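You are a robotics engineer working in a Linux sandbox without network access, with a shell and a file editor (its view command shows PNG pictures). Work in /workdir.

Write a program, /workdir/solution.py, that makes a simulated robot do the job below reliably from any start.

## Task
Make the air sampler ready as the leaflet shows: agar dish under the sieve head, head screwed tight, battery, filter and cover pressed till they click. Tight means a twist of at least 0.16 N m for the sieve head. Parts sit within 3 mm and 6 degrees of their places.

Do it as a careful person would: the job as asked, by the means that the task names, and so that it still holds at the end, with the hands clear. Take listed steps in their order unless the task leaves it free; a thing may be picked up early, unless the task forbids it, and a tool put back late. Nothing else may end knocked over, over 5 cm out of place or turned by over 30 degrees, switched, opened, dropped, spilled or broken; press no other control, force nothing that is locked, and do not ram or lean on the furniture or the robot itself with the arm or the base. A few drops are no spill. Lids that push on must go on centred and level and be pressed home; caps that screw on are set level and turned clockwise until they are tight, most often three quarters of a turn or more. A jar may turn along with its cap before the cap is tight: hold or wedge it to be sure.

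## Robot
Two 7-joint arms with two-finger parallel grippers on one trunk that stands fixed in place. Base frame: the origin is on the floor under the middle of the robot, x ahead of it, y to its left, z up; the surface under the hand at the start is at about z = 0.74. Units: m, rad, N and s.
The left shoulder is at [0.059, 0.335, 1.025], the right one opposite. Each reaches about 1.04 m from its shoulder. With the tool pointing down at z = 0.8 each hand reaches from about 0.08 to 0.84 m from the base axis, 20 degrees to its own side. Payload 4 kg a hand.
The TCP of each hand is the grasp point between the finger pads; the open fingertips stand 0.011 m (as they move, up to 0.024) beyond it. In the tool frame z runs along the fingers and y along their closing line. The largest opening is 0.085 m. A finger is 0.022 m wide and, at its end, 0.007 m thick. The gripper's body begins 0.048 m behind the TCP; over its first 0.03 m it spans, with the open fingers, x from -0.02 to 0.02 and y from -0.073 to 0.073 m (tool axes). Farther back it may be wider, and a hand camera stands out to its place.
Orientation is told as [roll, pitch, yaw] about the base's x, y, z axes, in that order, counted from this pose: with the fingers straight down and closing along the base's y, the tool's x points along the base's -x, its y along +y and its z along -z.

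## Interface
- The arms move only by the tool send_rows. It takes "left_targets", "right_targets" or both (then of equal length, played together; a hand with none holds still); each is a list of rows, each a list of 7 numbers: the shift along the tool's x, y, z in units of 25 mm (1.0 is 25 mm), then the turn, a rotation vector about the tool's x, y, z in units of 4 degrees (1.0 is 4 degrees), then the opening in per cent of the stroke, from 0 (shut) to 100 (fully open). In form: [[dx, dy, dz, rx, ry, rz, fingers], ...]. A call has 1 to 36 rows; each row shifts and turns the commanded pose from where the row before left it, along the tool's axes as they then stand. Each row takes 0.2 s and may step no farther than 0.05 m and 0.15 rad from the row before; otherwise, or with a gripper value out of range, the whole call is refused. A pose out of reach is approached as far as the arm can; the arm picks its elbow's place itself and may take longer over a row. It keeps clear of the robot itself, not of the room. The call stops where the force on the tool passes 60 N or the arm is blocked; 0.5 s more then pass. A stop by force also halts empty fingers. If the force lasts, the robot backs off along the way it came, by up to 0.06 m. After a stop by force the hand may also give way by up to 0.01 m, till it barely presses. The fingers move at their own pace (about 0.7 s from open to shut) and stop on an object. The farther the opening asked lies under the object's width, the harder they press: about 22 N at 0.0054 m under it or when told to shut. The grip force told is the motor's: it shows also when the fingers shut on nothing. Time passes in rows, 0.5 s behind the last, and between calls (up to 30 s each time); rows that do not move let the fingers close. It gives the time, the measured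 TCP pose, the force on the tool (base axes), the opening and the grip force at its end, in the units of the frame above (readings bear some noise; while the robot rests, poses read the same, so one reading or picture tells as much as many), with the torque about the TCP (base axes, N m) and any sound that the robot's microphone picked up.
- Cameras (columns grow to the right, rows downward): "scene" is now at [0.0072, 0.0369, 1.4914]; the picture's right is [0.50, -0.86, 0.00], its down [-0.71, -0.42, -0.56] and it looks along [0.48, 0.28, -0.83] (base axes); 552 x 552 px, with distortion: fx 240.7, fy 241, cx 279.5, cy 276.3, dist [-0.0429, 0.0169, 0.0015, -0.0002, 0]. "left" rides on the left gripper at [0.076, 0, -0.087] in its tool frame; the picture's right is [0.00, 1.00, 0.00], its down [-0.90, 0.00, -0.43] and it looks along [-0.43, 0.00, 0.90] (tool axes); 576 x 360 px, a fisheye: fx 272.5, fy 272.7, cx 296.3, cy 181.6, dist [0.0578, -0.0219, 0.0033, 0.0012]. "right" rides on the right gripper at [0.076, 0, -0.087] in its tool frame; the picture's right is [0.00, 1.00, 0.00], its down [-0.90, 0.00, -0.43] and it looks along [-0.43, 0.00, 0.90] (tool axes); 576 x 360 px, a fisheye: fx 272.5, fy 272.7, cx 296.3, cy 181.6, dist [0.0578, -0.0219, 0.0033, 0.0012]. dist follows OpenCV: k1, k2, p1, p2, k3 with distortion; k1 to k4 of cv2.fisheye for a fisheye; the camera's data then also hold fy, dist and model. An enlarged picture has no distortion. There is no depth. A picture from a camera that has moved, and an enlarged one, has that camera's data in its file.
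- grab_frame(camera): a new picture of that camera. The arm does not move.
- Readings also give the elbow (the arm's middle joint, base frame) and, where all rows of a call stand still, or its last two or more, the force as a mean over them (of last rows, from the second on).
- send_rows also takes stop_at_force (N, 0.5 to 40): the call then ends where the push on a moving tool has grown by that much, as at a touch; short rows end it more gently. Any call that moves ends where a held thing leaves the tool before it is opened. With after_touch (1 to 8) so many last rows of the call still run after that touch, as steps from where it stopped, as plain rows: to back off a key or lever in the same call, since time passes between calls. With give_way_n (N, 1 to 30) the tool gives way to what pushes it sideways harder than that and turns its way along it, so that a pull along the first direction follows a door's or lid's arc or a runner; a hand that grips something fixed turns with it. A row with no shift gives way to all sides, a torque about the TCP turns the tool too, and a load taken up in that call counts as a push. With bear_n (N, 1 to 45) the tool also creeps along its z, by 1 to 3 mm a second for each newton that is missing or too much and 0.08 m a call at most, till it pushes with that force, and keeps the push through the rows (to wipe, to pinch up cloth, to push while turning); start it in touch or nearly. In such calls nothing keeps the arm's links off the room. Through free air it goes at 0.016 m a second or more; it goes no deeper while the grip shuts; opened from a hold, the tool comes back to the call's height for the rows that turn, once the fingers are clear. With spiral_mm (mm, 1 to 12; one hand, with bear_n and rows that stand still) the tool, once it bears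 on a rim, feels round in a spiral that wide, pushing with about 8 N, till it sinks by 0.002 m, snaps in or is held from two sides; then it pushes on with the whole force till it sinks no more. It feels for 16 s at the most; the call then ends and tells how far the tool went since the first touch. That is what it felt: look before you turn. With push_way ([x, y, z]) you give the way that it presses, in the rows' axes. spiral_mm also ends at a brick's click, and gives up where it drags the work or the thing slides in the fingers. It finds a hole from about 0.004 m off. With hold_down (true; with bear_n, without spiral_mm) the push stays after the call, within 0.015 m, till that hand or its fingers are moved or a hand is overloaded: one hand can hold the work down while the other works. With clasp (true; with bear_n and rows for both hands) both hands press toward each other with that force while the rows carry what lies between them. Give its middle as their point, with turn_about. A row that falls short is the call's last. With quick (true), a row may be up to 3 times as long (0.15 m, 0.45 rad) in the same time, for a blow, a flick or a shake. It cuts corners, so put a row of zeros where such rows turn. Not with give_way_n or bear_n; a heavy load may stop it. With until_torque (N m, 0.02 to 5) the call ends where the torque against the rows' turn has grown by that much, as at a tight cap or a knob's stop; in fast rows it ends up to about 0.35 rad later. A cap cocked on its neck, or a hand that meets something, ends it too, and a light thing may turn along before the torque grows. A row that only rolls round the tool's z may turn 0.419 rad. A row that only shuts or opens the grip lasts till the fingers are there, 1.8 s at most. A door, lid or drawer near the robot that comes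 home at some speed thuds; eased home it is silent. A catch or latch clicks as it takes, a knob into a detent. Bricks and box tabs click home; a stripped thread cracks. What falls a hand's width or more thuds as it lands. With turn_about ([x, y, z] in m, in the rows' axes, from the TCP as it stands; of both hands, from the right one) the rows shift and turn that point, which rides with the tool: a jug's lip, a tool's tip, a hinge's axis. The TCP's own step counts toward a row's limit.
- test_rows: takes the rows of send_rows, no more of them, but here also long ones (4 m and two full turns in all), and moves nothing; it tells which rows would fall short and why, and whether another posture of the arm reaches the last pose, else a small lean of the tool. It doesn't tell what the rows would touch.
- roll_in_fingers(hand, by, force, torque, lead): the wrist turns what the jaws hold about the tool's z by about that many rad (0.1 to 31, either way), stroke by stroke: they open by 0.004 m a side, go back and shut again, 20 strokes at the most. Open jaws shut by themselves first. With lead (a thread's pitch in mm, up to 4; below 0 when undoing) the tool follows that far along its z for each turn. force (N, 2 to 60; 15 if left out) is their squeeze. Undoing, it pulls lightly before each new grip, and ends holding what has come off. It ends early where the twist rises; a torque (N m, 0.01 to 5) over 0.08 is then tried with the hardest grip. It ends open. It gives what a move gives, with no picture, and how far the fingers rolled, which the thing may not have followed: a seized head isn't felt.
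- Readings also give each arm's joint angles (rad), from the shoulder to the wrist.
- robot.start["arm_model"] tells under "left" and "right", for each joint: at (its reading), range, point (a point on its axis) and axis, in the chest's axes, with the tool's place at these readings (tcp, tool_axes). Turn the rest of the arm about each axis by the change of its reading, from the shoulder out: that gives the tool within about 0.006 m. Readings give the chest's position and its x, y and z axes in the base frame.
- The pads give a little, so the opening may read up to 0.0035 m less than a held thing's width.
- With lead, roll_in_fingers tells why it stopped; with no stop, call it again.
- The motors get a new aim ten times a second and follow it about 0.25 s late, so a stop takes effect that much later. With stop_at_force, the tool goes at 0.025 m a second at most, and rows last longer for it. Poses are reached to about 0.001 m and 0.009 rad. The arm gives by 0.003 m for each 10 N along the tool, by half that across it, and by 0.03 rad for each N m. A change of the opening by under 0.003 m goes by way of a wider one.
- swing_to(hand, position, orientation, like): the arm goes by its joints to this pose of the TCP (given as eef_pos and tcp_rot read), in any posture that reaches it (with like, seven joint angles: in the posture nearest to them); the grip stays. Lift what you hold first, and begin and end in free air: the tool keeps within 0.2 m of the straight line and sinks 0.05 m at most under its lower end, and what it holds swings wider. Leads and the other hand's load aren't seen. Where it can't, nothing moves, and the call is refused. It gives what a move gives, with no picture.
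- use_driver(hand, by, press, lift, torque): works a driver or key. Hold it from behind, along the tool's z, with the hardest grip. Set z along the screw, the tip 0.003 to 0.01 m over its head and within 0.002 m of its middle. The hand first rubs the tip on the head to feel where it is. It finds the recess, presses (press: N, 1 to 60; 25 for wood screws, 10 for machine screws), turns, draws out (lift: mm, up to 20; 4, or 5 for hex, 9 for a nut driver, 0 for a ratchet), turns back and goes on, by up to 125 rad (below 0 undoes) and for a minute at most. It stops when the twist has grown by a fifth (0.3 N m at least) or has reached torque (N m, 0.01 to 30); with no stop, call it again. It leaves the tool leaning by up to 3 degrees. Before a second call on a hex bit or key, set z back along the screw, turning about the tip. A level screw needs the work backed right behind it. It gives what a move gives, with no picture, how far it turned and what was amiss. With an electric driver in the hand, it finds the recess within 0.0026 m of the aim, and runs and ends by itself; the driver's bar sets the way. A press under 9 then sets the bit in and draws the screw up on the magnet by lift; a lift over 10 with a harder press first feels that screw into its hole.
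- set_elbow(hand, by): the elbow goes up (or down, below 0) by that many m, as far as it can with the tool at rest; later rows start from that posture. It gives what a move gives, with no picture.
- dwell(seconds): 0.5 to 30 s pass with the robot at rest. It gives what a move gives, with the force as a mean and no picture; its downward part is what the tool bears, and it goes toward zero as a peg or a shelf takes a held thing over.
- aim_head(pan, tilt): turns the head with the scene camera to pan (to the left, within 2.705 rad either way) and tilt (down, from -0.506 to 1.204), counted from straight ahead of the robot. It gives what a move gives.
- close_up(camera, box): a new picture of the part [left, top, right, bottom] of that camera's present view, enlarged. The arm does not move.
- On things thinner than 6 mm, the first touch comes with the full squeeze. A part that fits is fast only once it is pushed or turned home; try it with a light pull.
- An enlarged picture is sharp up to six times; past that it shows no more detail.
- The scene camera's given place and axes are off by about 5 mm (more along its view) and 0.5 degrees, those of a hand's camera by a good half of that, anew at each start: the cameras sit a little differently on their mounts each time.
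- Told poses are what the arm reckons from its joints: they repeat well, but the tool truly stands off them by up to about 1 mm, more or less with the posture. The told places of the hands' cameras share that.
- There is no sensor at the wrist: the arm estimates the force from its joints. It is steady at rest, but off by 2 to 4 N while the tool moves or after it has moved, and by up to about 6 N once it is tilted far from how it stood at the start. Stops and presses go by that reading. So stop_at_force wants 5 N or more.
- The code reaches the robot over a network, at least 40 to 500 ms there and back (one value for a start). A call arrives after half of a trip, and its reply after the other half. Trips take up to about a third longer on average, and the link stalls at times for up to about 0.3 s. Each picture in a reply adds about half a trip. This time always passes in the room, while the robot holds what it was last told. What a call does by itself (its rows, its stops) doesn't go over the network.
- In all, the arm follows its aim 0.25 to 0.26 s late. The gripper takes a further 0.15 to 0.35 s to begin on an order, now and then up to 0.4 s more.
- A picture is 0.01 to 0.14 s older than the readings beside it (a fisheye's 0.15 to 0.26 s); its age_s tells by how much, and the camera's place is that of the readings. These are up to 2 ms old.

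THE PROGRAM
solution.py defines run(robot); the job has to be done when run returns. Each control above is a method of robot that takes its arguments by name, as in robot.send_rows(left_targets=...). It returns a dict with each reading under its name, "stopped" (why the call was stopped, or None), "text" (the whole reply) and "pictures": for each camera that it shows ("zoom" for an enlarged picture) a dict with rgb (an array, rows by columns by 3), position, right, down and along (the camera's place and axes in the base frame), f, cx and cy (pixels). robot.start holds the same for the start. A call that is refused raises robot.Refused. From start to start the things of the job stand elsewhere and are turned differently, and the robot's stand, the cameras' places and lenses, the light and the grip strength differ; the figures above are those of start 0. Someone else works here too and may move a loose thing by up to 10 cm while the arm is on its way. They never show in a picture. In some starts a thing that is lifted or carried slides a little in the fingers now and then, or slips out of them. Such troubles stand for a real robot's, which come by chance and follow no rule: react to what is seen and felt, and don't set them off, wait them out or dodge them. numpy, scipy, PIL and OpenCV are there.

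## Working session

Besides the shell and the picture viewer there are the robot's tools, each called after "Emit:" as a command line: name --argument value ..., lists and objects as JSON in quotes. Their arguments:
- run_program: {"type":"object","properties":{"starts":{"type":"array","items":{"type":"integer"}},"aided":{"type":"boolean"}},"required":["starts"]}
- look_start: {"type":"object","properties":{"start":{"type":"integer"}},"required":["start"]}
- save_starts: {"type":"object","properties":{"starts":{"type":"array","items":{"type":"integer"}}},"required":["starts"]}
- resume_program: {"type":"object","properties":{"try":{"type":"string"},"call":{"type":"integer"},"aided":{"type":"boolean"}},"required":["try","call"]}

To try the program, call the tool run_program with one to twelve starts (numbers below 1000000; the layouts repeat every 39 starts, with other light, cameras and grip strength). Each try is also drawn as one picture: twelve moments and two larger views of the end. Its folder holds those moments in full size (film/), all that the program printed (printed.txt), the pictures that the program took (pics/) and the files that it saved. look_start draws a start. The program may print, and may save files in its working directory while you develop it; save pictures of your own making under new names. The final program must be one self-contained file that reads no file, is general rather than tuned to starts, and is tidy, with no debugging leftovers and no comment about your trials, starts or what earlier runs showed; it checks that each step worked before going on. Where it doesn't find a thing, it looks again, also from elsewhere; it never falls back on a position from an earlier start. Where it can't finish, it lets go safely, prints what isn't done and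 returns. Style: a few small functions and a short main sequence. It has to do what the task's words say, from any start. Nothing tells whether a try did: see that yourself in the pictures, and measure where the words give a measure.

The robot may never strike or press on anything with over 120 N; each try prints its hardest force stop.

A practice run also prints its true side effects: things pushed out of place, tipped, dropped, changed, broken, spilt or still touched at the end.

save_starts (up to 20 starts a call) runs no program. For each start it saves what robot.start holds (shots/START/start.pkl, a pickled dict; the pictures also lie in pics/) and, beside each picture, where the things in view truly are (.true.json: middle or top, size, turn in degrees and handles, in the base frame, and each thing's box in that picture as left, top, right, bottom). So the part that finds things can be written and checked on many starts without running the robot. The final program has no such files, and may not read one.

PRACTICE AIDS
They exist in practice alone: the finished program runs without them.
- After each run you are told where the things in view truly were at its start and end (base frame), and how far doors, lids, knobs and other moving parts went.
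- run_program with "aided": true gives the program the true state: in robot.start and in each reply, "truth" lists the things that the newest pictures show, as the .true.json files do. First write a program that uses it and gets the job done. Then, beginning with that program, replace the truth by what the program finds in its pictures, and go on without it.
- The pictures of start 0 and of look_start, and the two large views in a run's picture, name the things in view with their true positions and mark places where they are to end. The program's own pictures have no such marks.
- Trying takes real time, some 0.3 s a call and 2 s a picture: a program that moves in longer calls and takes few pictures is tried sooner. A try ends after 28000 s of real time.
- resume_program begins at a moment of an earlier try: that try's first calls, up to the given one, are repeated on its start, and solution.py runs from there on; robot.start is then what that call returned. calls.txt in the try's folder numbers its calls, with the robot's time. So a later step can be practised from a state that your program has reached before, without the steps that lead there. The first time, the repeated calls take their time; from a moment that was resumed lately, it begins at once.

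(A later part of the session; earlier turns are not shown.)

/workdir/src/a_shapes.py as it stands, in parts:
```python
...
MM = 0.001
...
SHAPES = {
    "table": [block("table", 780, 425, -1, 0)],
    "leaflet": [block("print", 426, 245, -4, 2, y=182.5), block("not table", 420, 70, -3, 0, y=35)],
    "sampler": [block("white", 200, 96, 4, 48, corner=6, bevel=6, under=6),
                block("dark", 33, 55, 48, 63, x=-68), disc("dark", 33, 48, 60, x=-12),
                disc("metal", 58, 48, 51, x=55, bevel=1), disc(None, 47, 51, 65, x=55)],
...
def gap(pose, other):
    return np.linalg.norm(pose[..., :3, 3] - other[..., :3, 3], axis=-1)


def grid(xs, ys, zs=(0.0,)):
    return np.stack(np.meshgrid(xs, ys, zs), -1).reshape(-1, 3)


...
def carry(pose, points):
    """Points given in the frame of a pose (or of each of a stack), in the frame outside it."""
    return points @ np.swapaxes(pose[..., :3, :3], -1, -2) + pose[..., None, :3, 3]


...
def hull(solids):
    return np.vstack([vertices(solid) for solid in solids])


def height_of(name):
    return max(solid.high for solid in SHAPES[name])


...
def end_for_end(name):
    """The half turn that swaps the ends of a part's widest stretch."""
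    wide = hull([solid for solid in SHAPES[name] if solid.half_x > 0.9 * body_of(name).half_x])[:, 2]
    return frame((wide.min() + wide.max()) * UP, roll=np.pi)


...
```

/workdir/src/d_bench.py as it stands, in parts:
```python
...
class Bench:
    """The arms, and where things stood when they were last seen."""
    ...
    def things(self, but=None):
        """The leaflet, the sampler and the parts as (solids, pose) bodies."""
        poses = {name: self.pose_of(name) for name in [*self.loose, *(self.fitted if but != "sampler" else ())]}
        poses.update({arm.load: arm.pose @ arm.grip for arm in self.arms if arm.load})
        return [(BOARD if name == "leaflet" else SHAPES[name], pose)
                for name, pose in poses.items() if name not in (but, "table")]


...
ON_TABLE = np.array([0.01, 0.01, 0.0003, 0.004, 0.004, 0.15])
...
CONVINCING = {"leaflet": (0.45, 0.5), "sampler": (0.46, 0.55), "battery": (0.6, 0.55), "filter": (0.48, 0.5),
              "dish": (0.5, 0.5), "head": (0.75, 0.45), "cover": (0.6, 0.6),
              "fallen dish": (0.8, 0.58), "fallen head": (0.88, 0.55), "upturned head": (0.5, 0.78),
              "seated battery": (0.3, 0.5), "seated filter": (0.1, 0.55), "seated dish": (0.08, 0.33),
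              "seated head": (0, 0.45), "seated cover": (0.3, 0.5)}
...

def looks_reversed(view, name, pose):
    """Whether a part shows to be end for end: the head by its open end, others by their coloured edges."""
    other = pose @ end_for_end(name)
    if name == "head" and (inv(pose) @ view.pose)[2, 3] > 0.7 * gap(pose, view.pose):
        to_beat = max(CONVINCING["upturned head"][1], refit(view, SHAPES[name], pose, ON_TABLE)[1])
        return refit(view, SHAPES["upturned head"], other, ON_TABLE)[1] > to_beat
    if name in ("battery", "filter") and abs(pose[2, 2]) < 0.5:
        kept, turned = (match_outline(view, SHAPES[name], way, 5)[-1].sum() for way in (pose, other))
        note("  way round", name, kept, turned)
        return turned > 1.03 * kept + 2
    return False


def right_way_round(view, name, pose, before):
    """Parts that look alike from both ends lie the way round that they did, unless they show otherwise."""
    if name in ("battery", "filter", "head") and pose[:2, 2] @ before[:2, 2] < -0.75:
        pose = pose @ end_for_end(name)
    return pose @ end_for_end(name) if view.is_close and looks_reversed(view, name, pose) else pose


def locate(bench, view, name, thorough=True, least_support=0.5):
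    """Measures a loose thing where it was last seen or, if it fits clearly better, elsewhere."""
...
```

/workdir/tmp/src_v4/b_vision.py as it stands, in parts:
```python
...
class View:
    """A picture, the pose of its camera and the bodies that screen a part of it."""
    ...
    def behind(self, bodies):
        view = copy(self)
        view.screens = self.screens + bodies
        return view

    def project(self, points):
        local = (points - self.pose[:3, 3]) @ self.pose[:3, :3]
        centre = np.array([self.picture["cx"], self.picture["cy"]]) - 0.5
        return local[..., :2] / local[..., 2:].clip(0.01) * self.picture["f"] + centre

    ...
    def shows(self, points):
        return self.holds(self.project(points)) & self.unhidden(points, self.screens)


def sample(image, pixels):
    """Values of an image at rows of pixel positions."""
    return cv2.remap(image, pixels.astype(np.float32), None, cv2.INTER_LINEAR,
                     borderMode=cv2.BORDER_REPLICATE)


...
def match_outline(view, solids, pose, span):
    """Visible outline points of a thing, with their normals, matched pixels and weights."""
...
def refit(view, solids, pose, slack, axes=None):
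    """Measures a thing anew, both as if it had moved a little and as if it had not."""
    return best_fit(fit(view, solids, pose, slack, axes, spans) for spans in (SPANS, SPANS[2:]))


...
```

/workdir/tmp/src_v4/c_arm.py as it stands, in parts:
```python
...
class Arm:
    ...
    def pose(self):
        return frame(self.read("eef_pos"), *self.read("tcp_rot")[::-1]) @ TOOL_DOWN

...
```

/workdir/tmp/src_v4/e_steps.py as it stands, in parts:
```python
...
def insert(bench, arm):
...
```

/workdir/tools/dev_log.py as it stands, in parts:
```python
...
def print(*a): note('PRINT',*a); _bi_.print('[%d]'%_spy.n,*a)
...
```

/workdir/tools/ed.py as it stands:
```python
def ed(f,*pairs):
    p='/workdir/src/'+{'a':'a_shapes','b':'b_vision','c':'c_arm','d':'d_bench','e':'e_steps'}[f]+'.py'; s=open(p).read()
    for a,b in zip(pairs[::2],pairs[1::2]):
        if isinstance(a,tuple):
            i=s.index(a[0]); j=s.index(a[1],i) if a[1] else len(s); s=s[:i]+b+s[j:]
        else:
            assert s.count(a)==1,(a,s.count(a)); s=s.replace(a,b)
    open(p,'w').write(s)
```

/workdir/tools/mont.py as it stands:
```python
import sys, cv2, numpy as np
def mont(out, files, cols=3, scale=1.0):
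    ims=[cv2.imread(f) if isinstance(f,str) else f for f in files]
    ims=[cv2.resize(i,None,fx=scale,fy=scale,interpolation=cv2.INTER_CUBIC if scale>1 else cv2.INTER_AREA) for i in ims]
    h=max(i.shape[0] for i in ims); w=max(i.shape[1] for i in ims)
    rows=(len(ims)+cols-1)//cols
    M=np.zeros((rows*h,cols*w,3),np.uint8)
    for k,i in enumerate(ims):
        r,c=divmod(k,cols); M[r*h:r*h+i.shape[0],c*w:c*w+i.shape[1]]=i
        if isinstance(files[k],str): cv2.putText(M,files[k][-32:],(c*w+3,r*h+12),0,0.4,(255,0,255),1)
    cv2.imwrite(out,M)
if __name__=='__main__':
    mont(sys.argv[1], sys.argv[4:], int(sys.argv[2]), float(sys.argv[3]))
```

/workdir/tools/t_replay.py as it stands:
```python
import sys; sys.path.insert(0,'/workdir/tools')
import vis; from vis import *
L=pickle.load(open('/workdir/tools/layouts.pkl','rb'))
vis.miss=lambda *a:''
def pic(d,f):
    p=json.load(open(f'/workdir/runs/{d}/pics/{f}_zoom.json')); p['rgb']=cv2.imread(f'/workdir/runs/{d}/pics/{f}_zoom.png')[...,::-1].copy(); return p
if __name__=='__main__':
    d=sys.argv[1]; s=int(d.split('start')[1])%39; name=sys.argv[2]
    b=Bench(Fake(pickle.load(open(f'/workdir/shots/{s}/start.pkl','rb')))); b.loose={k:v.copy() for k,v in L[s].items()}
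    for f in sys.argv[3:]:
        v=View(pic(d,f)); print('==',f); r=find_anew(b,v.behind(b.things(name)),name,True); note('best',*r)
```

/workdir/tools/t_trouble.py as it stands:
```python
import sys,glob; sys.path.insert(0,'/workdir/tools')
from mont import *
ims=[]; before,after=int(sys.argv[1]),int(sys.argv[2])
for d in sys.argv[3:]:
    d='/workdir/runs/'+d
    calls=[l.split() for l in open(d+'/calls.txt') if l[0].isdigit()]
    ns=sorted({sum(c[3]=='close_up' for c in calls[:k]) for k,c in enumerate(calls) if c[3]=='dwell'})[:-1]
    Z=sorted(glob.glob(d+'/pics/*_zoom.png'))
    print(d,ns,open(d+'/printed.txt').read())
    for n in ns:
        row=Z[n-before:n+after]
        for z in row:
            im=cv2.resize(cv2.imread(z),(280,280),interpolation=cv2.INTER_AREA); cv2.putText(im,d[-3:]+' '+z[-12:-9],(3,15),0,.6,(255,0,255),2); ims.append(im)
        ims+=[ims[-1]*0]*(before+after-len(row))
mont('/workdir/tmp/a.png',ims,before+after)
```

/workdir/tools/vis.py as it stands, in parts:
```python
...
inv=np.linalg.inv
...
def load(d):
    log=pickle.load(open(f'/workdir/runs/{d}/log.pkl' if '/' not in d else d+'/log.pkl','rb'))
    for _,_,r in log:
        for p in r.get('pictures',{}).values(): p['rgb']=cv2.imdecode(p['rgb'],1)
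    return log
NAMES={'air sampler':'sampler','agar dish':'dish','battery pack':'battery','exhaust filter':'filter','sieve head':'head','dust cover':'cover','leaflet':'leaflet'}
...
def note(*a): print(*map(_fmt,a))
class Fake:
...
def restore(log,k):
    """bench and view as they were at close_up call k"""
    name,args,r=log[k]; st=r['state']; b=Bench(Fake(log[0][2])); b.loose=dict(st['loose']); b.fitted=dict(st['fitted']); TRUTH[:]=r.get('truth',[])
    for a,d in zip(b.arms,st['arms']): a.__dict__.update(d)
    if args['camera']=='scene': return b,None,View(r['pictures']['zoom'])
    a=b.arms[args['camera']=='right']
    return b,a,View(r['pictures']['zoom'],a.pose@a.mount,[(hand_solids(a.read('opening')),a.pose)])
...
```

```bash
cd /workdir && cp tmp/final_v3.py solution.py; f(){ awk -F'[][ ]' -v a=$2 -v b=$3 '$2>=a && $2<=b' runs/050_start$1/notes.txt | grep -e "local filter" -e "sighting filter" -e "way round" -e PRINT -e gripped -e "plan take" | cut -c1-150; echo; }; f 13 110 125; f 26 98 103; f 4 113 140; f 7 112 157 | grep -e PRINT -e gripped -e "plan take"
```

```text
[110 242]   local filter 0.9747 <605.2 227.6 756.0 | -37.6 90.0 -177.6> MISS [-0.6  0.4  0. ] tilt 90
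[110 242]   way round filter 64.24 54.76
[110 242] plan take the filter 3.719 left <569.6 257.6 765.5 | -40.0 -45.0 0.0> 0.032 0.048
[112 249]   local filter 0.8344 <605.9 227.8 756.0 | 155.0 90.0 14.1> MISS [-0.1  0.3 -0. ] tilt 90
[112 249]   way round filter 133.5 114
[112 249] plan take the filter 3.702 left <569.8 257.2 765.5 | -39.1 -45.0 -0.0> 0.032 0.048
[114 253]   local filter 0.9294 <605.9 227.5 755.9 | 142.5 90.0 1.6> MISS [-0.2 -0.  -0.1] tilt 90
[114 253]   way round filter 160.7 180
[114 253] PRINT Trouble: the filter is no longer where it was
[118 259] plan take the filter 46.1 left <586.3 243.4 771.1 | 140.9 -15.0 0.0> 0.0319 0.0479
[120 265]   local filter 0.7712 <559.6 265.1 755.9 | 142.2 90.0 -178.7> MISS [-8.4  6.6 -0.1] tilt 90
[120 265]   sighting filter 0.7174 0.7373 <559.4 264.7 756.0 | -38.7 90.0 -0.4> MISS [-8.4  6.5  0. ] tilt 90
[120 265]   sighting filter 0.6083 0.8359 <605.6 227.4 756.0 | -39.6 90.0 -180.0> MISS [-0.3  0.  -0. ] tilt 90
[120 265]   way round filter 81.26 92.21
[120 265] plan take the filter 3.79 left <569.7 257.1 765.5 | -39.7 -45.0 0.0> 0.032 0.048
[122 273]   local filter 0.8408 <606.1 227.4 756.0 | -38.9 90.0 -179.8> MISS [ 0.  -0.1 -0. ] tilt 90
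[122 273]   way round filter 132.3 114.8
[122 273] plan take the filter 3.706 left <569.9 256.8 765.5 | -39.1 -45.0 0.0> 0.032 0.048
[124 277]   local filter 0.9188 <606.1 227.2 755.9 | 141.3 90.0 0.4> MISS [ 0.1 -0.4 -0. ] tilt 90
[124 277]   way round filter 165.3 184
[124 277] PRINT Trouble: the filter is no longer where it was

[98 252] plan take the filter 3.143 left <518.5 113.0 765.5 | -120.0 -45.0 0.0> 0.032 0.048
[100 255]   local filter 0.8242 <496.9 72.0 755.9 | 57.8 90.0 -2.3> MISS [ 1.1 -0.8 -0. ] tilt 90
[100 255]   way round filter 137.8 117.9
[100 255] plan take the filter 3.067 left <520.1 112.3 765.5 | -119.9 -45.0 0.0> 0.032 0.048
[102 260]   local filter 0.9071 <496.6 72.9 755.5 | -119.2 89.9 -179.6> MISS [ 0.7  0.2 -0.5] tilt 90
[102 260]   way round filter 177.3 195.6
[102 260] PRINT Trouble: the filter is no longer where it was

[113 244] plan take the filter 3.067 left <453.6 -112.3 765.5 | 45.0 -45.0 0.0> 0.032 0.048
[115 248]   local filter 0.8272 <485.3 -80.0 755.9 | 45.3 90.0 179.6> MISS [-1.8  0.5 -0.1] tilt 90
[115 248]   way round filter 132.2 114.1
[115 248] plan take the filter 3.04 left <452.8 -113.3 765.4 | 45.7 -45.0 -0.0> 0.032 0.048
[117 250]   local filter 0.9161 <487.6 -79.9 755.9 | -134.4 90.0 0.1> MISS [ 0.4  0.6 -0.1] tilt 90
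[117 250]   way round filter 156.9 170.8
[117 250] PRINT Trouble: the filter is no longer where it was
[121 255] plan take the filter 4.129 left <478.1 -89.5 765.5 | 45.6 45.0 -0.0> 0.032 0.048
[123 259]   local filter 0.6923 <444.1 -122.4 756.0 | -134.0 90.0 -179.7> MISS [-8.8 -6.9 -0.1] tilt 90
[123 259]   sighting filter 0.7895 0.8131 <485.9 -79.4 756.0 | 42.3 90.0 176.5> MISS [-1.1  1.  -0. ] tilt 90
[123 259]   sighting filter 0.5446 0.6923 <444.1 -122.4 756.0 | -133.0 90.0 -178.7> MISS [-8.8 -6.8 -0. ] tilt 90
[123 259]   way round filter 73.82 84.04
[123 259] plan take the filter 3.082 left <453.5 -112.7 765.5 | 45.8 -45.0 -0.0> 0.032 0.048
[125 264]   local filter 0.825 <487.8 -78.7 755.9 | 150.5 90.0 -75.4> MISS [ 0.7  1.7 -0.1] tilt 90
[125 264]   way round filter 129.5 111.7
[125 264] plan take the filter 3.03 left <455.4 -112.1 765.4 | 45.9 -45.0 0.0> 0.032 0.048
[127 266]   local filter 0.8719 <486.8 -80.1 755.6 | 45.4 89.9 -179.7> MISS [-0.5  0.5 -0.5] tilt 90
[127 266]   way round filter 152.5 166.5
[127 266] PRINT Trouble: the filter is no longer where it was
[131 271] plan take the filter 4.226 left <477.3 -89.7 765.1 | 45.1 44.9 0.0> 0.032 0.048
[133 275]   local filter 0.7308 <444.2 -122.3 755.4 | 45.9 89.9 0.2> MISS [-8.7 -6.8 -0.5] tilt 90
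[133 275]   sighting filter 0.7969 0.8919 <486.0 -79.4 756.0 | 43.4 90.0 177.8> MISS [-1.1  1.1 -0. ] tilt 90
[133 275]   sighting filter 0.5521 0.7308 <444.2 -122.3 756.0 | -133.1 90.0 -178.8> MISS [-8.7 -6.8 -0. ] tilt 90
[133 275]   way round filter 74.54 85.63
[133 275] plan take the filter 3.079 left <453.5 -112.7 765.5 | 45.6 -45.0 -0.0> 0.032 0.048
[135 280]   local filter 0.7469 <485.5 -80.4 755.9 | 49.6 90.0 -175.9> MISS [-1.7  0.1 -0.1] tilt 90
[135 280]   sighting filter 0.8713 0.7593 <485.5 -80.4 755.9 | 51.6 90.0 -173.9> MISS [-1.7  0.1 -0.1] tilt 90
[135 280]   way round filter 131.5 113.3
[135 280] plan take the filter 3.034 left <452.9 -113.6 765.4 | 45.5 -45.0 0.0> 0.032 0.048
[137 284]   local filter 0.9084 <487.0 -79.6 756.0 | -135.8 90.0 -1.5> MISS [-0.1  0.9  0. ] tilt 90
[137 284]   way round filter 167.5 173.8
[139 288] gripped 0.0312 22.9

[112 288] plan take the filter 52.84 right <756.8 -22.3 769.6 | -111.1 30.0 0.0> 0.0319 0.0479
[117 308] plan take the filter 52.64 right <755.9 -21.0 769.6 | -110.8 30.0 0.0> 0.0319 0.0479
[121 318] gripped 0.0312 19.7
[122 320] PRINT Trouble: stopped in row 6 (right hand): the held thing left the tool; the commanded pose is now the measured one
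[127 326] plan take the filter 53.07 right <753.4 -31.9 769.6 | -109.1 30.0 0.0> 0.0319 0.0479
[129 329] plan take the filter 53.03 right <753.3 -31.8 769.6 | -109.4 30.0 0.0> 0.0319 0.0479
[133 339] gripped 0.0312 20.3
[137 348] PRINT Trouble: stopped in row 5 (right hand): the held thing left the tool; the commanded pose is now the measured one
[142 354] plan take the filter 3.258 left <696.6 103.5 765.6 | -91.0 -45.0 0.0> 0.032 0.048
[147 375] plan take the filter 2.943 left <697.1 104.4 762.9 | 88.8 58.0 -0.0> 0.032 0.048
[150 388] plan take the filter 2.913 left <696.9 105.4 762.9 | 88.8 58.0 -0.0> 0.032 0.048
[154 398] gripped 0.0312 19.9
[156 402] PRINT Trouble: stopped in row 7 (left hand): the held thing left the tool; the commanded pose is now the measured one
```

```bash
cd /workdir && grep -h "way round battery" runs/050*/notes.txt | awk '$6>10{printf "%.2f\n",$7/$6}' | sort -n | tail -8 | tr '\n' ' '; awk -F'[][ ]' '$2>=44 && $2<=58' runs/050_start38/notes.txt | grep -e "local battery" -e "way round" -e "sighting battery"| cut -c1-130; cd tools && python3 - <<'E'
from ed import ed
ed('d',('def looks_reversed','def right_way_round'),'''def spigot_shows(view, pose):
    """Of the points in the filter's spigot that stand out from its body, how many more are blue than not."""
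    body = view.project(carry(pose, hull(SHAPES["filter"][:-1])))
    silhouette = cv2.convexHull(body.astype(np.float32))
    points = carry(pose, MM * grid(range(-5, 6, 2), range(-5, 6, 2), [1, 3, 5]))
    pixels = view.project(points)
    clear = view.shows(points) & [cv2.pointPolygonTest(silhouette, pixel, True) < -2 for pixel in pixels]
    return (2 * sample(view.maps["blue"], pixels[None])[0] - 1) @ clear


def looks_reversed(view, name, pose):
    """Whether a part shows to be end for end: by the head's rims, the filter's spigot, the battery's band."""
    other, lying = pose @ end_for_end(name), abs(pose[2, 2]) < 0.5
    if name == "head" and (inv(pose) @ view.pose)[2, 3] > 0.7 * gap(pose, view.pose):
        to_beat = max(CONVINCING["upturned head"][1], refit(view, SHAPES[name], pose, ON_TABLE)[1])
        return refit(view, SHAPES["upturned head"], other, ON_TABLE)[1] > to_beat
    if name == "filter" and lying:
        note("  way round", name, spigot_shows(view, pose), spigot_shows(view, other))
        return spigot_shows(view, other) > spigot_shows(view, pose) + 4
    if name == "battery" and lying:
        kept, turned = (match_outline(view, SHAPES[name], way, 5)[-1].sum() for way in (pose, other))
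        note("  way round", name, kept, turned)
        return turned > 1.1 * kept + 5
    return False


''')
E
cd /workdir; cat > /tmp/q.py <<'E'
import sys; sys.path.insert(0,'/workdir/tools')
from t_replay import *
b=Bench(Fake(pickle.load(open(f'/workdir/shots/29/start.pkl','rb')))); b.loose={k:v.copy() for k,v in L[29].items()}
n=vis.note; vis.note=lambda *a:n(*a) if 'way' in a[0] else None
for f in '061 063 066 073 076'.split():
    v=View(pic('049_start3929',f)); r=locate(b,v,'filter'); n(f,r,b.loose['filter'])
E
python3 /tmp/q.py; cat > tools/t_flip4.py <<'E'
import sys,time; sys.path.insert(0,'/workdir/tools')
import os,warnings; os.environ['OMP_NUM_THREADS']='1'; os.environ['OPENBLAS_NUM_THREADS']='1'; warnings.simplefilter('ignore')
import vis; from vis import *
from multiprocessing import Pool
cv2.setNumThreads(1); vis.note=lambda *a:None; vis.right_way_round=lambda v,n,p,b:p
def job(d):
    if not any('filter' in l and 'tilt' in l and int(l.split('tilt ')[1].split()[0])>30 for l in open(d+'/notes.txt')): return []
    log=load(d); out=[]; name='filter'
    for k,(n,a,r) in enumerate(log):
        if n!='close_up' or 'state' not in r or 'leaflet' not in r['state']['loose'] or a['camera']=='scene' or '021_start40' in d and k>140: continue
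        T={NAMES.get(t['name']):t for t in r.get('truth',[])}; st=r['state']; t=T.get(name)
        if any(q['load'] for q in st['arms']) or 'sampler' not in st['loose'] or not t or t['tilt']<30: continue
        b,arm,v=restore(log,k); w=v.behind(b.things(name))
        if not locate(b,v,name) or abs(b.loose[name][2,2])>.5: continue
        P=[b.loose[name],b.loose[name]@end_for_end(name)]; E=[np.linalg.norm(q[:3,3]+height_of(name)/2*q[:3,2]-t['centre'])*1e3 for q in P]
        if E[1]<E[0]: P=P[::-1]
        out.append((d[14:],k,[a['box'][2]-a['box'][0],*E,*[spigot_shows(w,q) for q in P]]))
    return out
if __name__=='__main__':
    D=[os.path.dirname(f) for f in sorted(glob.glob('/workdir/runs/*/log.pkl')) if f[14:17]>='019' and os.path.exists(os.path.dirname(f)+'/notes.txt')]
    R=sum(Pool(2).map(job,D,1),[]); A=np.array([r[2] for r in R]); print(len(A),np.percentile(A[:,3]-A[:,4],[0,5,10,25,50,100]))
    for r in R:
        if r[2][3]-r[2][4]<=4 or r[2][2]<r[2][1]: print(r[:2],np.round(r[2],1))
E
time timeout 500 python3 tools/t_flip4.py
```

```text
0.80 0.83 0.83 0.83 0.86 0.86 0.94 0.94 [48 114]   local battery 1 <757.5 -69.6 751.3 | -57.2 90.0 -1.4> MISS [ 0.7 -0.6  0.3] tilt 90
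[48 114]   way round battery 105.7 72.12
[50 117]   local battery 0.1006 <756.8 -70.0 751.3 | -56.9 90.0 -1.3> MISS [71.1 14.1  0.3] tilt 90
[56 126]   local battery 0.04167 <758.2 -72.0 751.3 | -57.4 90.0 -1.2> MISS [83.3 13.9  0.3] tilt 90
[56 126]   sighting battery 0.7436 0.581 <685.6 -81.8 762.3 | 32.8 0.0 90.0> MISS [10.4  3.9 11.3] tilt 90
[56 126]   sighting battery 0.6898 0.7917 <674.6 -86.0 751.3 | 118.0 90.0 174.2> MISS [-0.3 -0.1  0.3] tilt 90
[56 126]   way round battery 60.1 49.6
  way round filter -7 49.4
061 True <665.3 269.6 755.9 | -1.8 90.0 179.2>
  way round filter 72 -13
063 True <664.3 269.5 755.3 | -6.4 87.4 174.7>
  way round filter 36 0
066 True <663.8 269.9 755.5 | -6.4 87.5 174.6>
  way round filter 66 -10
073 True <664.3 269.5 755.5 | -6.3 87.5 174.6>
  way round filter 36 0
076 True <664.9 269.5 756.0 | -152.6 90.0 28.8>
184 [  0.     0.     0.    81.43 164.41 216.  ]
('021_start18', 48) [360.    9.    2.4   0.    0. ]
('021_start18', 84) [250.    0.5  11.    0.    0. ]
('033_start0', 129) [360.    3.8  14.3   0.    0. ]
('033_start0', 137) [360.    1.9  12.1   0.    0. ]
('033_start20', 76) [360.    9.6   1.5  83.8 -50. ]
('033_start9', 74) [360.   10.2   0.9  78.   -4. ]
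('033_start9', 75) [360.   10.1   1.   78.    0. ]
('033_start9', 78) [360.   10.3   0.9  76.    0. ]
('050_start1', 104) [250.    0.3  10.7   0.    0. ]
('050_start13', 114) [250.    0.2  11.1   0.    0. ]
('050_start13', 124) [250.    0.4  10.7   0.    0. ]
('050_start13', 130) [360.   11.1   0.5  71.3 -12. ]
('050_start13', 134) [250.    0.3  10.8   0.    0. ]
('050_start13', 140) [360.   10.9   0.3  71.7 -13. ]
('050_start13', 144) [250.    0.5  10.7   0.    0. ]
('050_start13', 150) [360.   11.2   0.4  75.1 -14. ]
('050_start13', 154) [250.    0.3  10.8   0.    0. ]
('050_start13', 160) [360.   10.8   0.4  75.4 -14. ]
('050_start13', 164) [250.    1.   10.1   0.    0. ]
('050_start26', 102) [250.    0.9  11.5   0.    0. ]
('050_start26', 112) [250.    0.7  11.4   0.    0. ]
('050_start26', 122) [250.    0.6  10.8   0.    0. ]
('050_start26', 132) [250.    0.7  11.2   0.    0. ]
('050_start26', 142) [250.    0.6  11.2   0.    0. ]
('050_start26', 152) [250.    0.7  11.1   0.    0. ]
('050_start33', 69) [250.    0.7  10.3   0.    0. ]
('050_start4', 117) [250.    0.7  10.3   0.    0. ]
('050_start4', 127) [250.    0.9  11.    0.    0. ]
('050_start4', 137) [250.    0.9  10.5   0.    0. ]
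real	1m11.373s
user	2m11.589s
sys	0m0.918s
```

```bash
cd /workdir && python3 tools/final.py; grep -n -e "note(" -e truth -e "miss(" -e "open(" solution.py; cp solution.py tmp/final_v5.py; rm -rf tmp/src_v5; cp -r src tmp/src_v5
```

```text
unused run
1468 lines; longest 118
```

Emit:
run_program --starts '[3936,3937,3938,7801,7804,7807,7809,7813,7818,7823,7829,7834]'

```text
start 3936: the program ran to its end; ended at 393 s after 188 calls; force stops 0; side effects: none; picture: runs/051_start3936/film.png
truly, at the start (base frame, m): air sampler middle [0.653, -0.004, 0.772], turned -61.0 degrees; agar dish middle [0.564, -0.204, 0.747], turned -127.0 degrees; battery pack middle [0.708, 0.166, 0.765], turned -147.0 degrees; exhaust filter middle [0.865, 0.096, 0.764], turned 159.0 degrees; sieve head middle [0.526, -0.128, 0.756], turned 19.0 degrees; dust cover middle [0.426, -0.159, 0.753], turned 149.0 degrees; leaflet middle [0.794, -0.144, 0.887], turned -135.0 degrees
truly, at the end (base frame, m): air sampler middle [0.653, -0.004, 0.772], turned -60.0 degrees; agar dish middle [0.68, -0.052, 0.807], turned -138.0 degrees; battery pack middle [0.619, 0.055, 0.815], turned 119.0 degrees; exhaust filter middle [0.647, 0.006, 0.814], turned 112.0 degrees; sieve head middle [0.68, -0.052, 0.808], turned 19.0 degrees; dust cover middle [0.68, -0.052, 0.831], turned 179.0 degrees
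The air sampler is ready.

start 3937: the program ran to its end; ended at 411 s after 197 calls; force stops 0; side effects: none; picture: runs/051_start3937/film.png
truly, at the start (base frame, m): air sampler middle [0.65, 0.021, 0.772], turned -15.0 degrees; agar dish middle [0.804, 0.107, 0.747], turned 115.0 degrees; battery pack middle [0.735, 0.154, 0.765], turned -3.0 degrees; exhaust filter middle [0.775, 0.223, 0.764], turned 105.0 degrees; sieve head middle [0.501, -0.09, 0.756], turned -42.0 degrees; dust cover middle [0.421, -0.145, 0.753], turned -94.0 degrees; leaflet middle [0.814, -0.109, 0.887], turned -133.0 degrees
truly, at the end (base frame, m): air sampler middle [0.65, 0.021, 0.772], turned -15.0 degrees; agar dish middle [0.703, 0.006, 0.807], turned 155.0 degrees; battery pack middle [0.584, 0.038, 0.813], turned -15.0 degrees; exhaust filter middle [0.638, 0.024, 0.814], turned 100.0 degrees; sieve head middle [0.703, 0.006, 0.808], turned -41.0 degrees; dust cover middle [0.703, 0.006, 0.831], turned -132.0 degrees
Trouble: the left fingers did not close on the part
The air sampler is ready.

start 3938: the program ran to its end; ended at 443 s after 185 calls; force stops 0; side effects: none; picture: runs/051_start3938/film.png
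truly, at the start (base frame, m): air sampler middle [0.506, -0.185, 0.772], turned 123.0 degrees; agar dish middle [0.366, -0.241, 0.747], turned 40.0 degrees; battery pack middle [0.724, -0.045, 0.765], turned -166.0 degrees; exhaust filter middle [0.777, 0.095, 0.764], turned 35.0 degrees; sieve head middle [0.623, 0.004, 0.756], turned 60.0 degrees; dust cover middle [0.434, -0.308, 0.753], turned 54.0 degrees; leaflet middle [0.733, -0.255, 0.887], turned -135.0 degrees
truly, at the end (base frame, m): air sampler middle [0.506, -0.185, 0.772], turned 123.0 degrees; agar dish middle [0.476, -0.139, 0.807], turned 25.0 degrees; battery pack middle [0.543, -0.242, 0.814], turned 123.0 degrees; exhaust filter middle [0.513, -0.195, 0.814], turned 38.0 degrees; sieve head middle [0.476, -0.139, 0.808], turned 62.0 degrees; dust cover middle [0.476, -0.139, 0.831], turned 57.0 degrees
truly, parts that move: sample box right lid wing turns from 90 (shut) to 0 (open) degrees: 0 at the start, 0 to 0 on the way, 0 at the end
Trouble: the left fingers did not close on the part
The air sampler is ready.

start 7801: the program ran to its end; ended at 344 s after 180 calls; force stops 0; side effects: none; picture: runs/051_start7801/film.png
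truly, at the start (base frame, m): air sampler middle [0.364, 0.406, 0.772], turned -69.0 degrees; agar dish middle [0.226, 0.614, 0.747], turned -118.0 degrees; battery pack middle [0.391, 0.601, 0.765], turned -9.0 degrees; exhaust filter middle [0.474, 0.642, 0.764], turned 86.0 degrees; sieve head middle [0.426, 0.218, 0.756], turned 77.0 degrees; dust cover middle [0.295, 0.236, 0.753], turned -110.0 degrees; leaflet middle [0.566, 0.392, 0.887], turned -91.0 degrees
truly, at the end (base frame, m): air sampler middle [0.364, 0.406, 0.772], turned -69.0 degrees; agar dish middle [0.384, 0.355, 0.807], turned -117.0 degrees; battery pack middle [0.34, 0.47, 0.813], turned -68.0 degrees; exhaust filter middle [0.36, 0.418, 0.814], turned 84.0 degrees; sieve head middle [0.383, 0.355, 0.808], turned 77.0 degrees; dust cover middle [0.383, 0.355, 0.831], turned -110.0 degrees; tin middle [0.128, 0.93, 0.748], turned -90.0 degrees
Trouble: stopped in row 9 (left hand): the held thing left the tool; the commanded pose is now the measured one
The air sampler is ready.

start 7804: the program ran to its end; ended at 468 s after 202 calls; force stops 0; side effects: none; picture: runs/051_start7804/film.png
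truly, at the start (base frame, m): air sampler middle [0.617, -0.002, 0.772], turned 112.0 degrees; agar dish middle [0.553, -0.269, 0.747], turned 81.0 degrees; battery pack middle [0.711, 0.099, 0.765], turned 138.0 degrees; exhaust filter middle [0.763, 0.077, 0.764], turned -80.0 degrees; sieve head middle [0.564, -0.166, 0.756], turned 31.0 degrees; dust cover middle [0.425, -0.172, 0.753], turned -14.0 degrees
truly, at the end (base frame, m): air sampler middle [0.616, -0.002, 0.772], turned 112.0 degrees; agar dish middle [0.596, 0.049, 0.807], turned 98.0 degrees; battery pack middle [0.642, -0.065, 0.813], turned 112.0 degrees; exhaust filter middle [0.621, -0.013, 0.814], turned -78.0 degrees; sieve head middle [0.596, 0.049, 0.808], turned 37.0 degrees; dust cover middle [0.596, 0.049, 0.831], turned -14.0 degrees
Trouble: the head is no longer where it was
Trouble: stopped in row 6 (right hand): the held thing left the tool; the commanded pose is now the measured one
The air sampler is ready.

start 7807: the program ran to its end; ended at 411 s after 199 calls; force stops 0; side effects: none; picture: runs/051_start7807/film.png
truly, at the start (base frame, m): air sampler middle [0.597, -0.102, 0.772], turned 90.0 degrees; agar dish middle [0.384, -0.198, 0.747], turned 163.0 degrees; battery pack middle [0.703, 0.067, 0.765], turned 133.0 degrees; exhaust filter middle [0.732, 0.034, 0.764], turned -133.0 degrees; sieve head middle [0.458, -0.221, 0.756], turned 44.0 degrees; dust cover middle [0.384, -0.321, 0.753], turned -63.0 degrees; leaflet middle [0.771, -0.209, 0.887], turned -130.0 degrees
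truly, at the end (base frame, m): air sampler middle [0.597, -0.102, 0.772], turned 90.0 degrees; agar dish middle [0.597, -0.048, 0.807], turned 164.0 degrees; battery pack middle [0.597, -0.17, 0.813], turned 90.0 degrees; exhaust filter middle [0.597, -0.114, 0.814], turned -146.0 degrees; sieve head middle [0.597, -0.047, 0.808], turned 84.0 degrees; dust cover middle [0.597, -0.047, 0.831], turned -59.0 degrees
The air sampler is ready.

start 7809: the program ran to its end; ended at 338 s after 165 calls; force stops 0; side effects: none; picture: runs/051_start7809/film.png
truly, at the start (base frame, m): air sampler middle [0.66, 0.126, 0.772], turned 7.0 degrees; agar dish middle [0.553, 0.222, 0.747], turned -87.0 degrees; battery pack middle [0.805, 0.355, 0.765], turned 128.0 degrees; exhaust filter middle [0.761, 0.235, 0.764], turned 180.0 degrees; sieve head middle [0.544, -0.057, 0.756], turned 154.0 degrees; dust cover middle [0.47, 0.005, 0.753], turned -22.0 degrees; leaflet middle [0.759, -0.038, 0.887], turned -135.0 degrees
truly, at the end (base frame, m): air sampler middle [0.66, 0.126, 0.772], turned 7.0 degrees; agar dish middle [0.714, 0.132, 0.807], turned -92.0 degrees; battery pack middle [0.593, 0.118, 0.813], turned 7.0 degrees; exhaust filter middle [0.648, 0.124, 0.814], turned -177.0 degrees; sieve head middle [0.715, 0.132, 0.808], turned 155.0 degrees; dust cover middle [0.715, 0.132, 0.831], turned -64.0 degrees
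truly, parts that move: sample box right back ear turns from 90 (shut) to 0 (open) degrees: 0 at the start, 0 to 0 on the way, 0 at the end; sample box right lid wing turns from 90 (shut) to 0 (open) degrees: 0 at the start, 0 to 0 on the way, 0 at the end; sample box right side turns from 90 (shut) to 0 (open) degrees: 0 at the start, 0 to 0 on the way, 0 at the end
The air sampler is ready.

start 7813: the program ran to its end; ended at 352 s after 166 calls; force stops 0; side effects: none; picture: runs/051_start7813/film.png
truly, at the start (base frame, m): air sampler middle [0.694, 0.104, 0.772], turned -144.0 degrees; agar dish middle [0.354, 0.001, 0.747], turned -2.0 degrees; battery pack middle [0.606, 0.169, 0.765], turned -118.0 degrees; exhaust filter middle [0.658, 0.21, 0.764], turned -42.0 degrees; sieve head middle [0.507, 0.021, 0.756], turned -144.0 degrees; dust cover middle [0.452, -0.068, 0.753], turned -13.0 degrees; leaflet middle [0.724, -0.073, 0.887], turned -135.0 degrees
truly, at the end (base frame, m): air sampler middle [0.694, 0.104, 0.772], turned -144.0 degrees; agar dish middle [0.649, 0.071, 0.807], turned -6.0 degrees; battery pack middle [0.749, 0.144, 0.814], turned 36.0 degrees; exhaust filter middle [0.703, 0.111, 0.814], turned 54.0 degrees; sieve head middle [0.649, 0.072, 0.808], turned -146.0 degrees; dust cover middle [0.649, 0.072, 0.831], turned -10.0 degrees
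The air sampler is ready.

start 7818: the program ran to its end; ended at 247 s after 125 calls; force stops 0; side effects: sampler battery on the floor; picture: runs/051_start7818/film.png
truly, at the start (base frame, m): air sampler middle [0.45, 0.28, 0.772], turned -23.0 degrees; agar dish middle [0.495, 0.036, 0.747], turned -87.0 degrees; battery pack middle [0.346, 0.455, 0.765], turned -119.0 degrees; exhaust filter middle [0.47, 0.57, 0.764], turned -85.0 degrees; sieve head middle [0.486, 0.116, 0.756], turned -140.0 degrees; dust cover middle [0.368, 0.016, 0.753], turned 47.0 degrees; leaflet middle [0.652, 0.305, 0.887], turned -87.0 degrees
truly, at the end (base frame, m): air sampler middle [0.45, 0.28, 0.772], turned -23.0 degrees; agar dish middle [0.495, 0.036, 0.747], turned -87.0 degrees; battery pack middle [-0.192, 0.204, 0.011], turned 154.0 degrees; exhaust filter middle [0.47, 0.57, 0.764], turned -85.0 degrees; sieve head middle [0.486, 0.116, 0.756], turned -140.0 degrees; dust cover middle [0.368, 0.016, 0.753], turned 47.0 degrees; tin middle [0.228, 0.83, 0.748], turned -90.0 degrees; logger middle [0.158, 0.905, 0.748], turned -6.0 degrees
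truly, parts that move: sample box right lid wing turns from 90 (shut) to 0 (open) degrees: 0 at the start, 0 to 0 on the way, 0 at the end; sample box right back ear turns from 90 (shut) to 0 (open) degrees: 0 at the start, 0 to 0 on the way, 0 at the end; sample box right side turns from 90 (shut) to 0 (open) degrees: 0 at the start, 0 to 0 on the way, 0 at the end; sample box right front ear turns from 90 (shut) to 0 (open) degrees: -0 at the start, -0 to -0 on the way, -0 at the end; sample box lid turns from 90 (shut) to 0 (open) degrees: -0 at the start, -0 to -0 on the way, -0 at the end; sample box back wall turns from 90 (shut) to 0 (open) degrees: -0 at the start, -0 to -0 on the way, -0 at the end; sample box lid flap turns from 90 (shut) to 0 (open) degrees: 0 at the start, 0 to 0 on the way, 0 at the end
Trouble: stopped in row 5 (left hand): the held thing left the tool; the commanded pose is now the measured one
Trouble: the battery is nowhere to be seen
Trouble: the battery is nowhere to be seen
Trouble: the battery is nowhere to be seen
Trouble: the battery is nowhere to be seen
Trouble: the battery is nowhere to be seen
Trouble: the battery is nowhere to be seen
Not fitted and secured: battery, filter, dish, head, cover

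start 7823: the program ran to its end; ended at 341 s after 174 calls; force stops 0; side effects: none; picture: runs/051_start7823/film.png
truly, at the start (base frame, m): air sampler middle [0.563, -0.144, 0.772], turned 46.0 degrees; agar dish middle [0.417, -0.282, 0.747], turned -116.0 degrees; battery pack middle [0.693, 0.132, 0.765], turned 13.0 degrees; exhaust filter middle [0.663, -0.015, 0.764], turned 49.0 degrees; sieve head middle [0.473, -0.051, 0.756], turned 113.0 degrees; dust cover middle [0.294, -0.233, 0.753], turned -108.0 degrees; leaflet middle [0.788, -0.118, 0.887], turned -138.0 degrees
truly, at the end (base frame, m): air sampler middle [0.563, -0.143, 0.772], turned 46.0 degrees; agar dish middle [0.602, -0.104, 0.807], turned -119.0 degrees; battery pack middle [0.516, -0.192, 0.813], turned 46.0 degrees; exhaust filter middle [0.555, -0.152, 0.814], turned 50.0 degrees; sieve head middle [0.602, -0.104, 0.808], turned 109.0 degrees; dust cover middle [0.602, -0.104, 0.831], turned -106.0 degrees
The air sampler is ready.

start 7829: the program ran to its end; ended at 385 s after 185 calls; force stops 0; side effects: none; picture: runs/051_start7829/film.png
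truly, at the start (base frame, m): air sampler middle [0.667, 0.1, 0.772], turned -115.0 degrees; agar dish middle [0.467, -0.055, 0.747], turned 130.0 degrees; battery pack middle [0.541, -0.008, 0.765], turned -107.0 degrees; exhaust filter middle [0.733, 0.268, 0.764], turned -59.0 degrees; sieve head middle [0.604, 0.224, 0.756], turned 137.0 degrees; dust cover middle [0.496, -0.185, 0.753], turned 99.0 degrees; leaflet middle [0.759, -0.038, 0.887], turned -135.0 degrees
truly, at the end (base frame, m): air sampler middle [0.667, 0.1, 0.772], turned -115.0 degrees; agar dish middle [0.645, 0.05, 0.807], turned 134.0 degrees; battery pack middle [0.696, 0.161, 0.814], turned -115.0 degrees; exhaust filter middle [0.673, 0.111, 0.814], turned -52.0 degrees; sieve head middle [0.644, 0.05, 0.808], turned 135.0 degrees; dust cover middle [0.644, 0.05, 0.831], turned 95.0 degrees
The air sampler is ready.

start 7834: the program ran to its end; ended at 359 s after 172 calls; force stops 0; side effects: none; picture: runs/051_start7834/film.png
truly, at the start (base frame, m): air sampler middle [0.552, -0.02, 0.772], turned -127.0 degrees; agar dish middle [0.402, 0.033, 0.747], turned 72.0 degrees; battery pack middle [0.691, 0.225, 0.765], turned 135.0 degrees; exhaust filter middle [0.593, 0.141, 0.764], turned 58.0 degrees; sieve head middle [0.44, -0.158, 0.756], turned 78.0 degrees; dust cover middle [0.322, -0.112, 0.753], turned -154.0 degrees; leaflet middle [0.758, -0.033, 0.887], turned -136.0 degrees
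truly, at the end (base frame, m): air sampler middle [0.552, -0.02, 0.772], turned -127.0 degrees; agar dish middle [0.519, -0.064, 0.807], turned 75.0 degrees; battery pack middle [0.593, 0.035, 0.814], turned 53.0 degrees; exhaust filter middle [0.559, -0.01, 0.814], turned 60.0 degrees; sieve head middle [0.519, -0.064, 0.808], turned 81.0 degrees; dust cover middle [0.519, -0.064, 0.831], turned -157.0 degrees
The air sampler is ready.
```

```bash
cd /workdir && python3 tools/t_trouble.py 2 2 051_start7801 051_start7804 051_start3937 051_start3938 | grep runs; cp tmp/a.png tmp/b.png; python3 - <<'E'
import sys,glob; sys.path.insert(0,'/workdir/tools')
from mont import *
Z=sorted(glob.glob('/workdir/runs/051_start7818/pics/*_zoom.png'))
calls=[l.split() for l in open('/workdir/runs/051_start7818/calls.txt') if l[0].isdigit()]
n=[sum(c[3]=='close_up' for c in calls[:k]) for k,c in enumerate(calls) if c[3]=='dwell'][0]
row=np.hstack([cv2.resize(cv2.imread(z),(280,280),interpolation=cv2.INTER_AREA) for z in Z[n-2:n+2]])
cv2.imwrite('/workdir/tmp/a.png',np.vstack([row,cv2.imread('/workdir/tmp/b.png')]))
E
```

```text
/workdir/runs/051_start7801 [21] Trouble: stopped in row 9 (left hand): the held thing left the tool; the commanded pose is now the measured one
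/workdir/runs/051_start7804 [27, 31] Trouble: the head is no longer where it was
/workdir/runs/051_start3937 [21] Trouble: the left fingers did not close on the part
/workdir/runs/051_start3938 [21] Trouble: the left fingers did not close on the part
```

View /workdir/tmp/a.png

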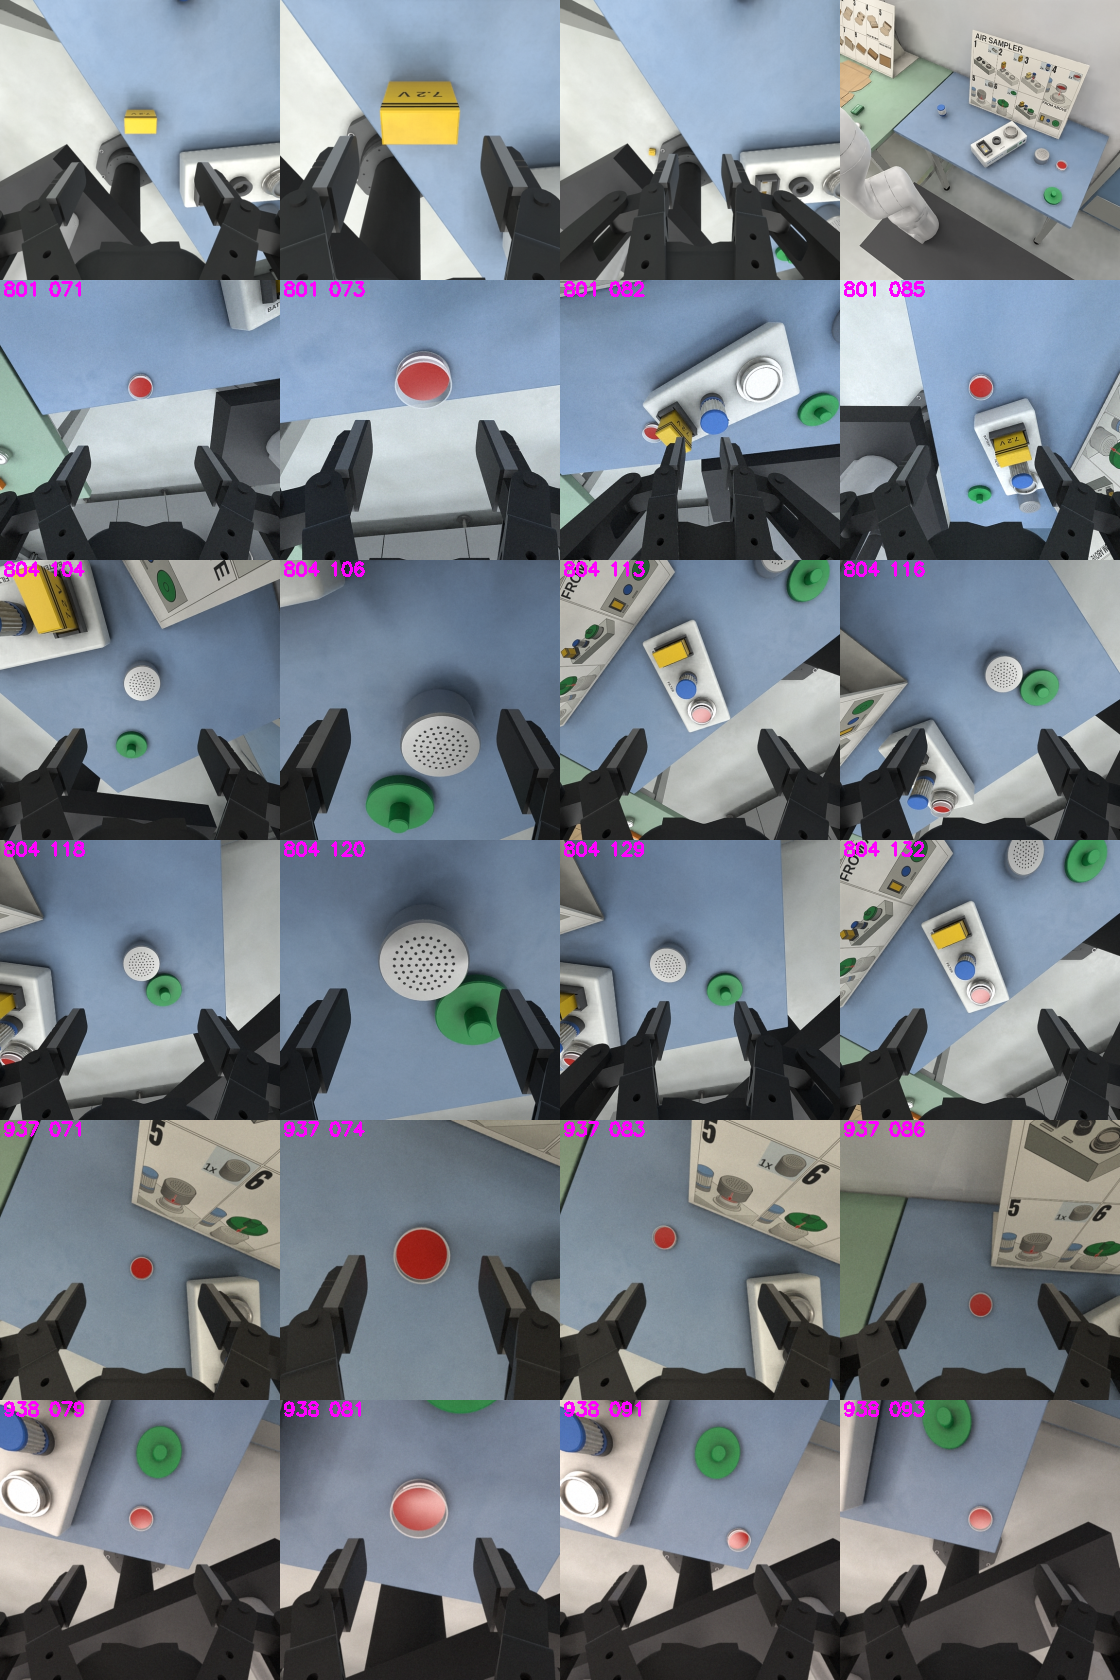

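```bash
cd /workdir && cmp solution.py tmp/final_v5.py && echo same && wc -l solution.py && grep -n -i "truth\|note(\|open(" solution.py | head
```

```text
same
1468 solution.py
```

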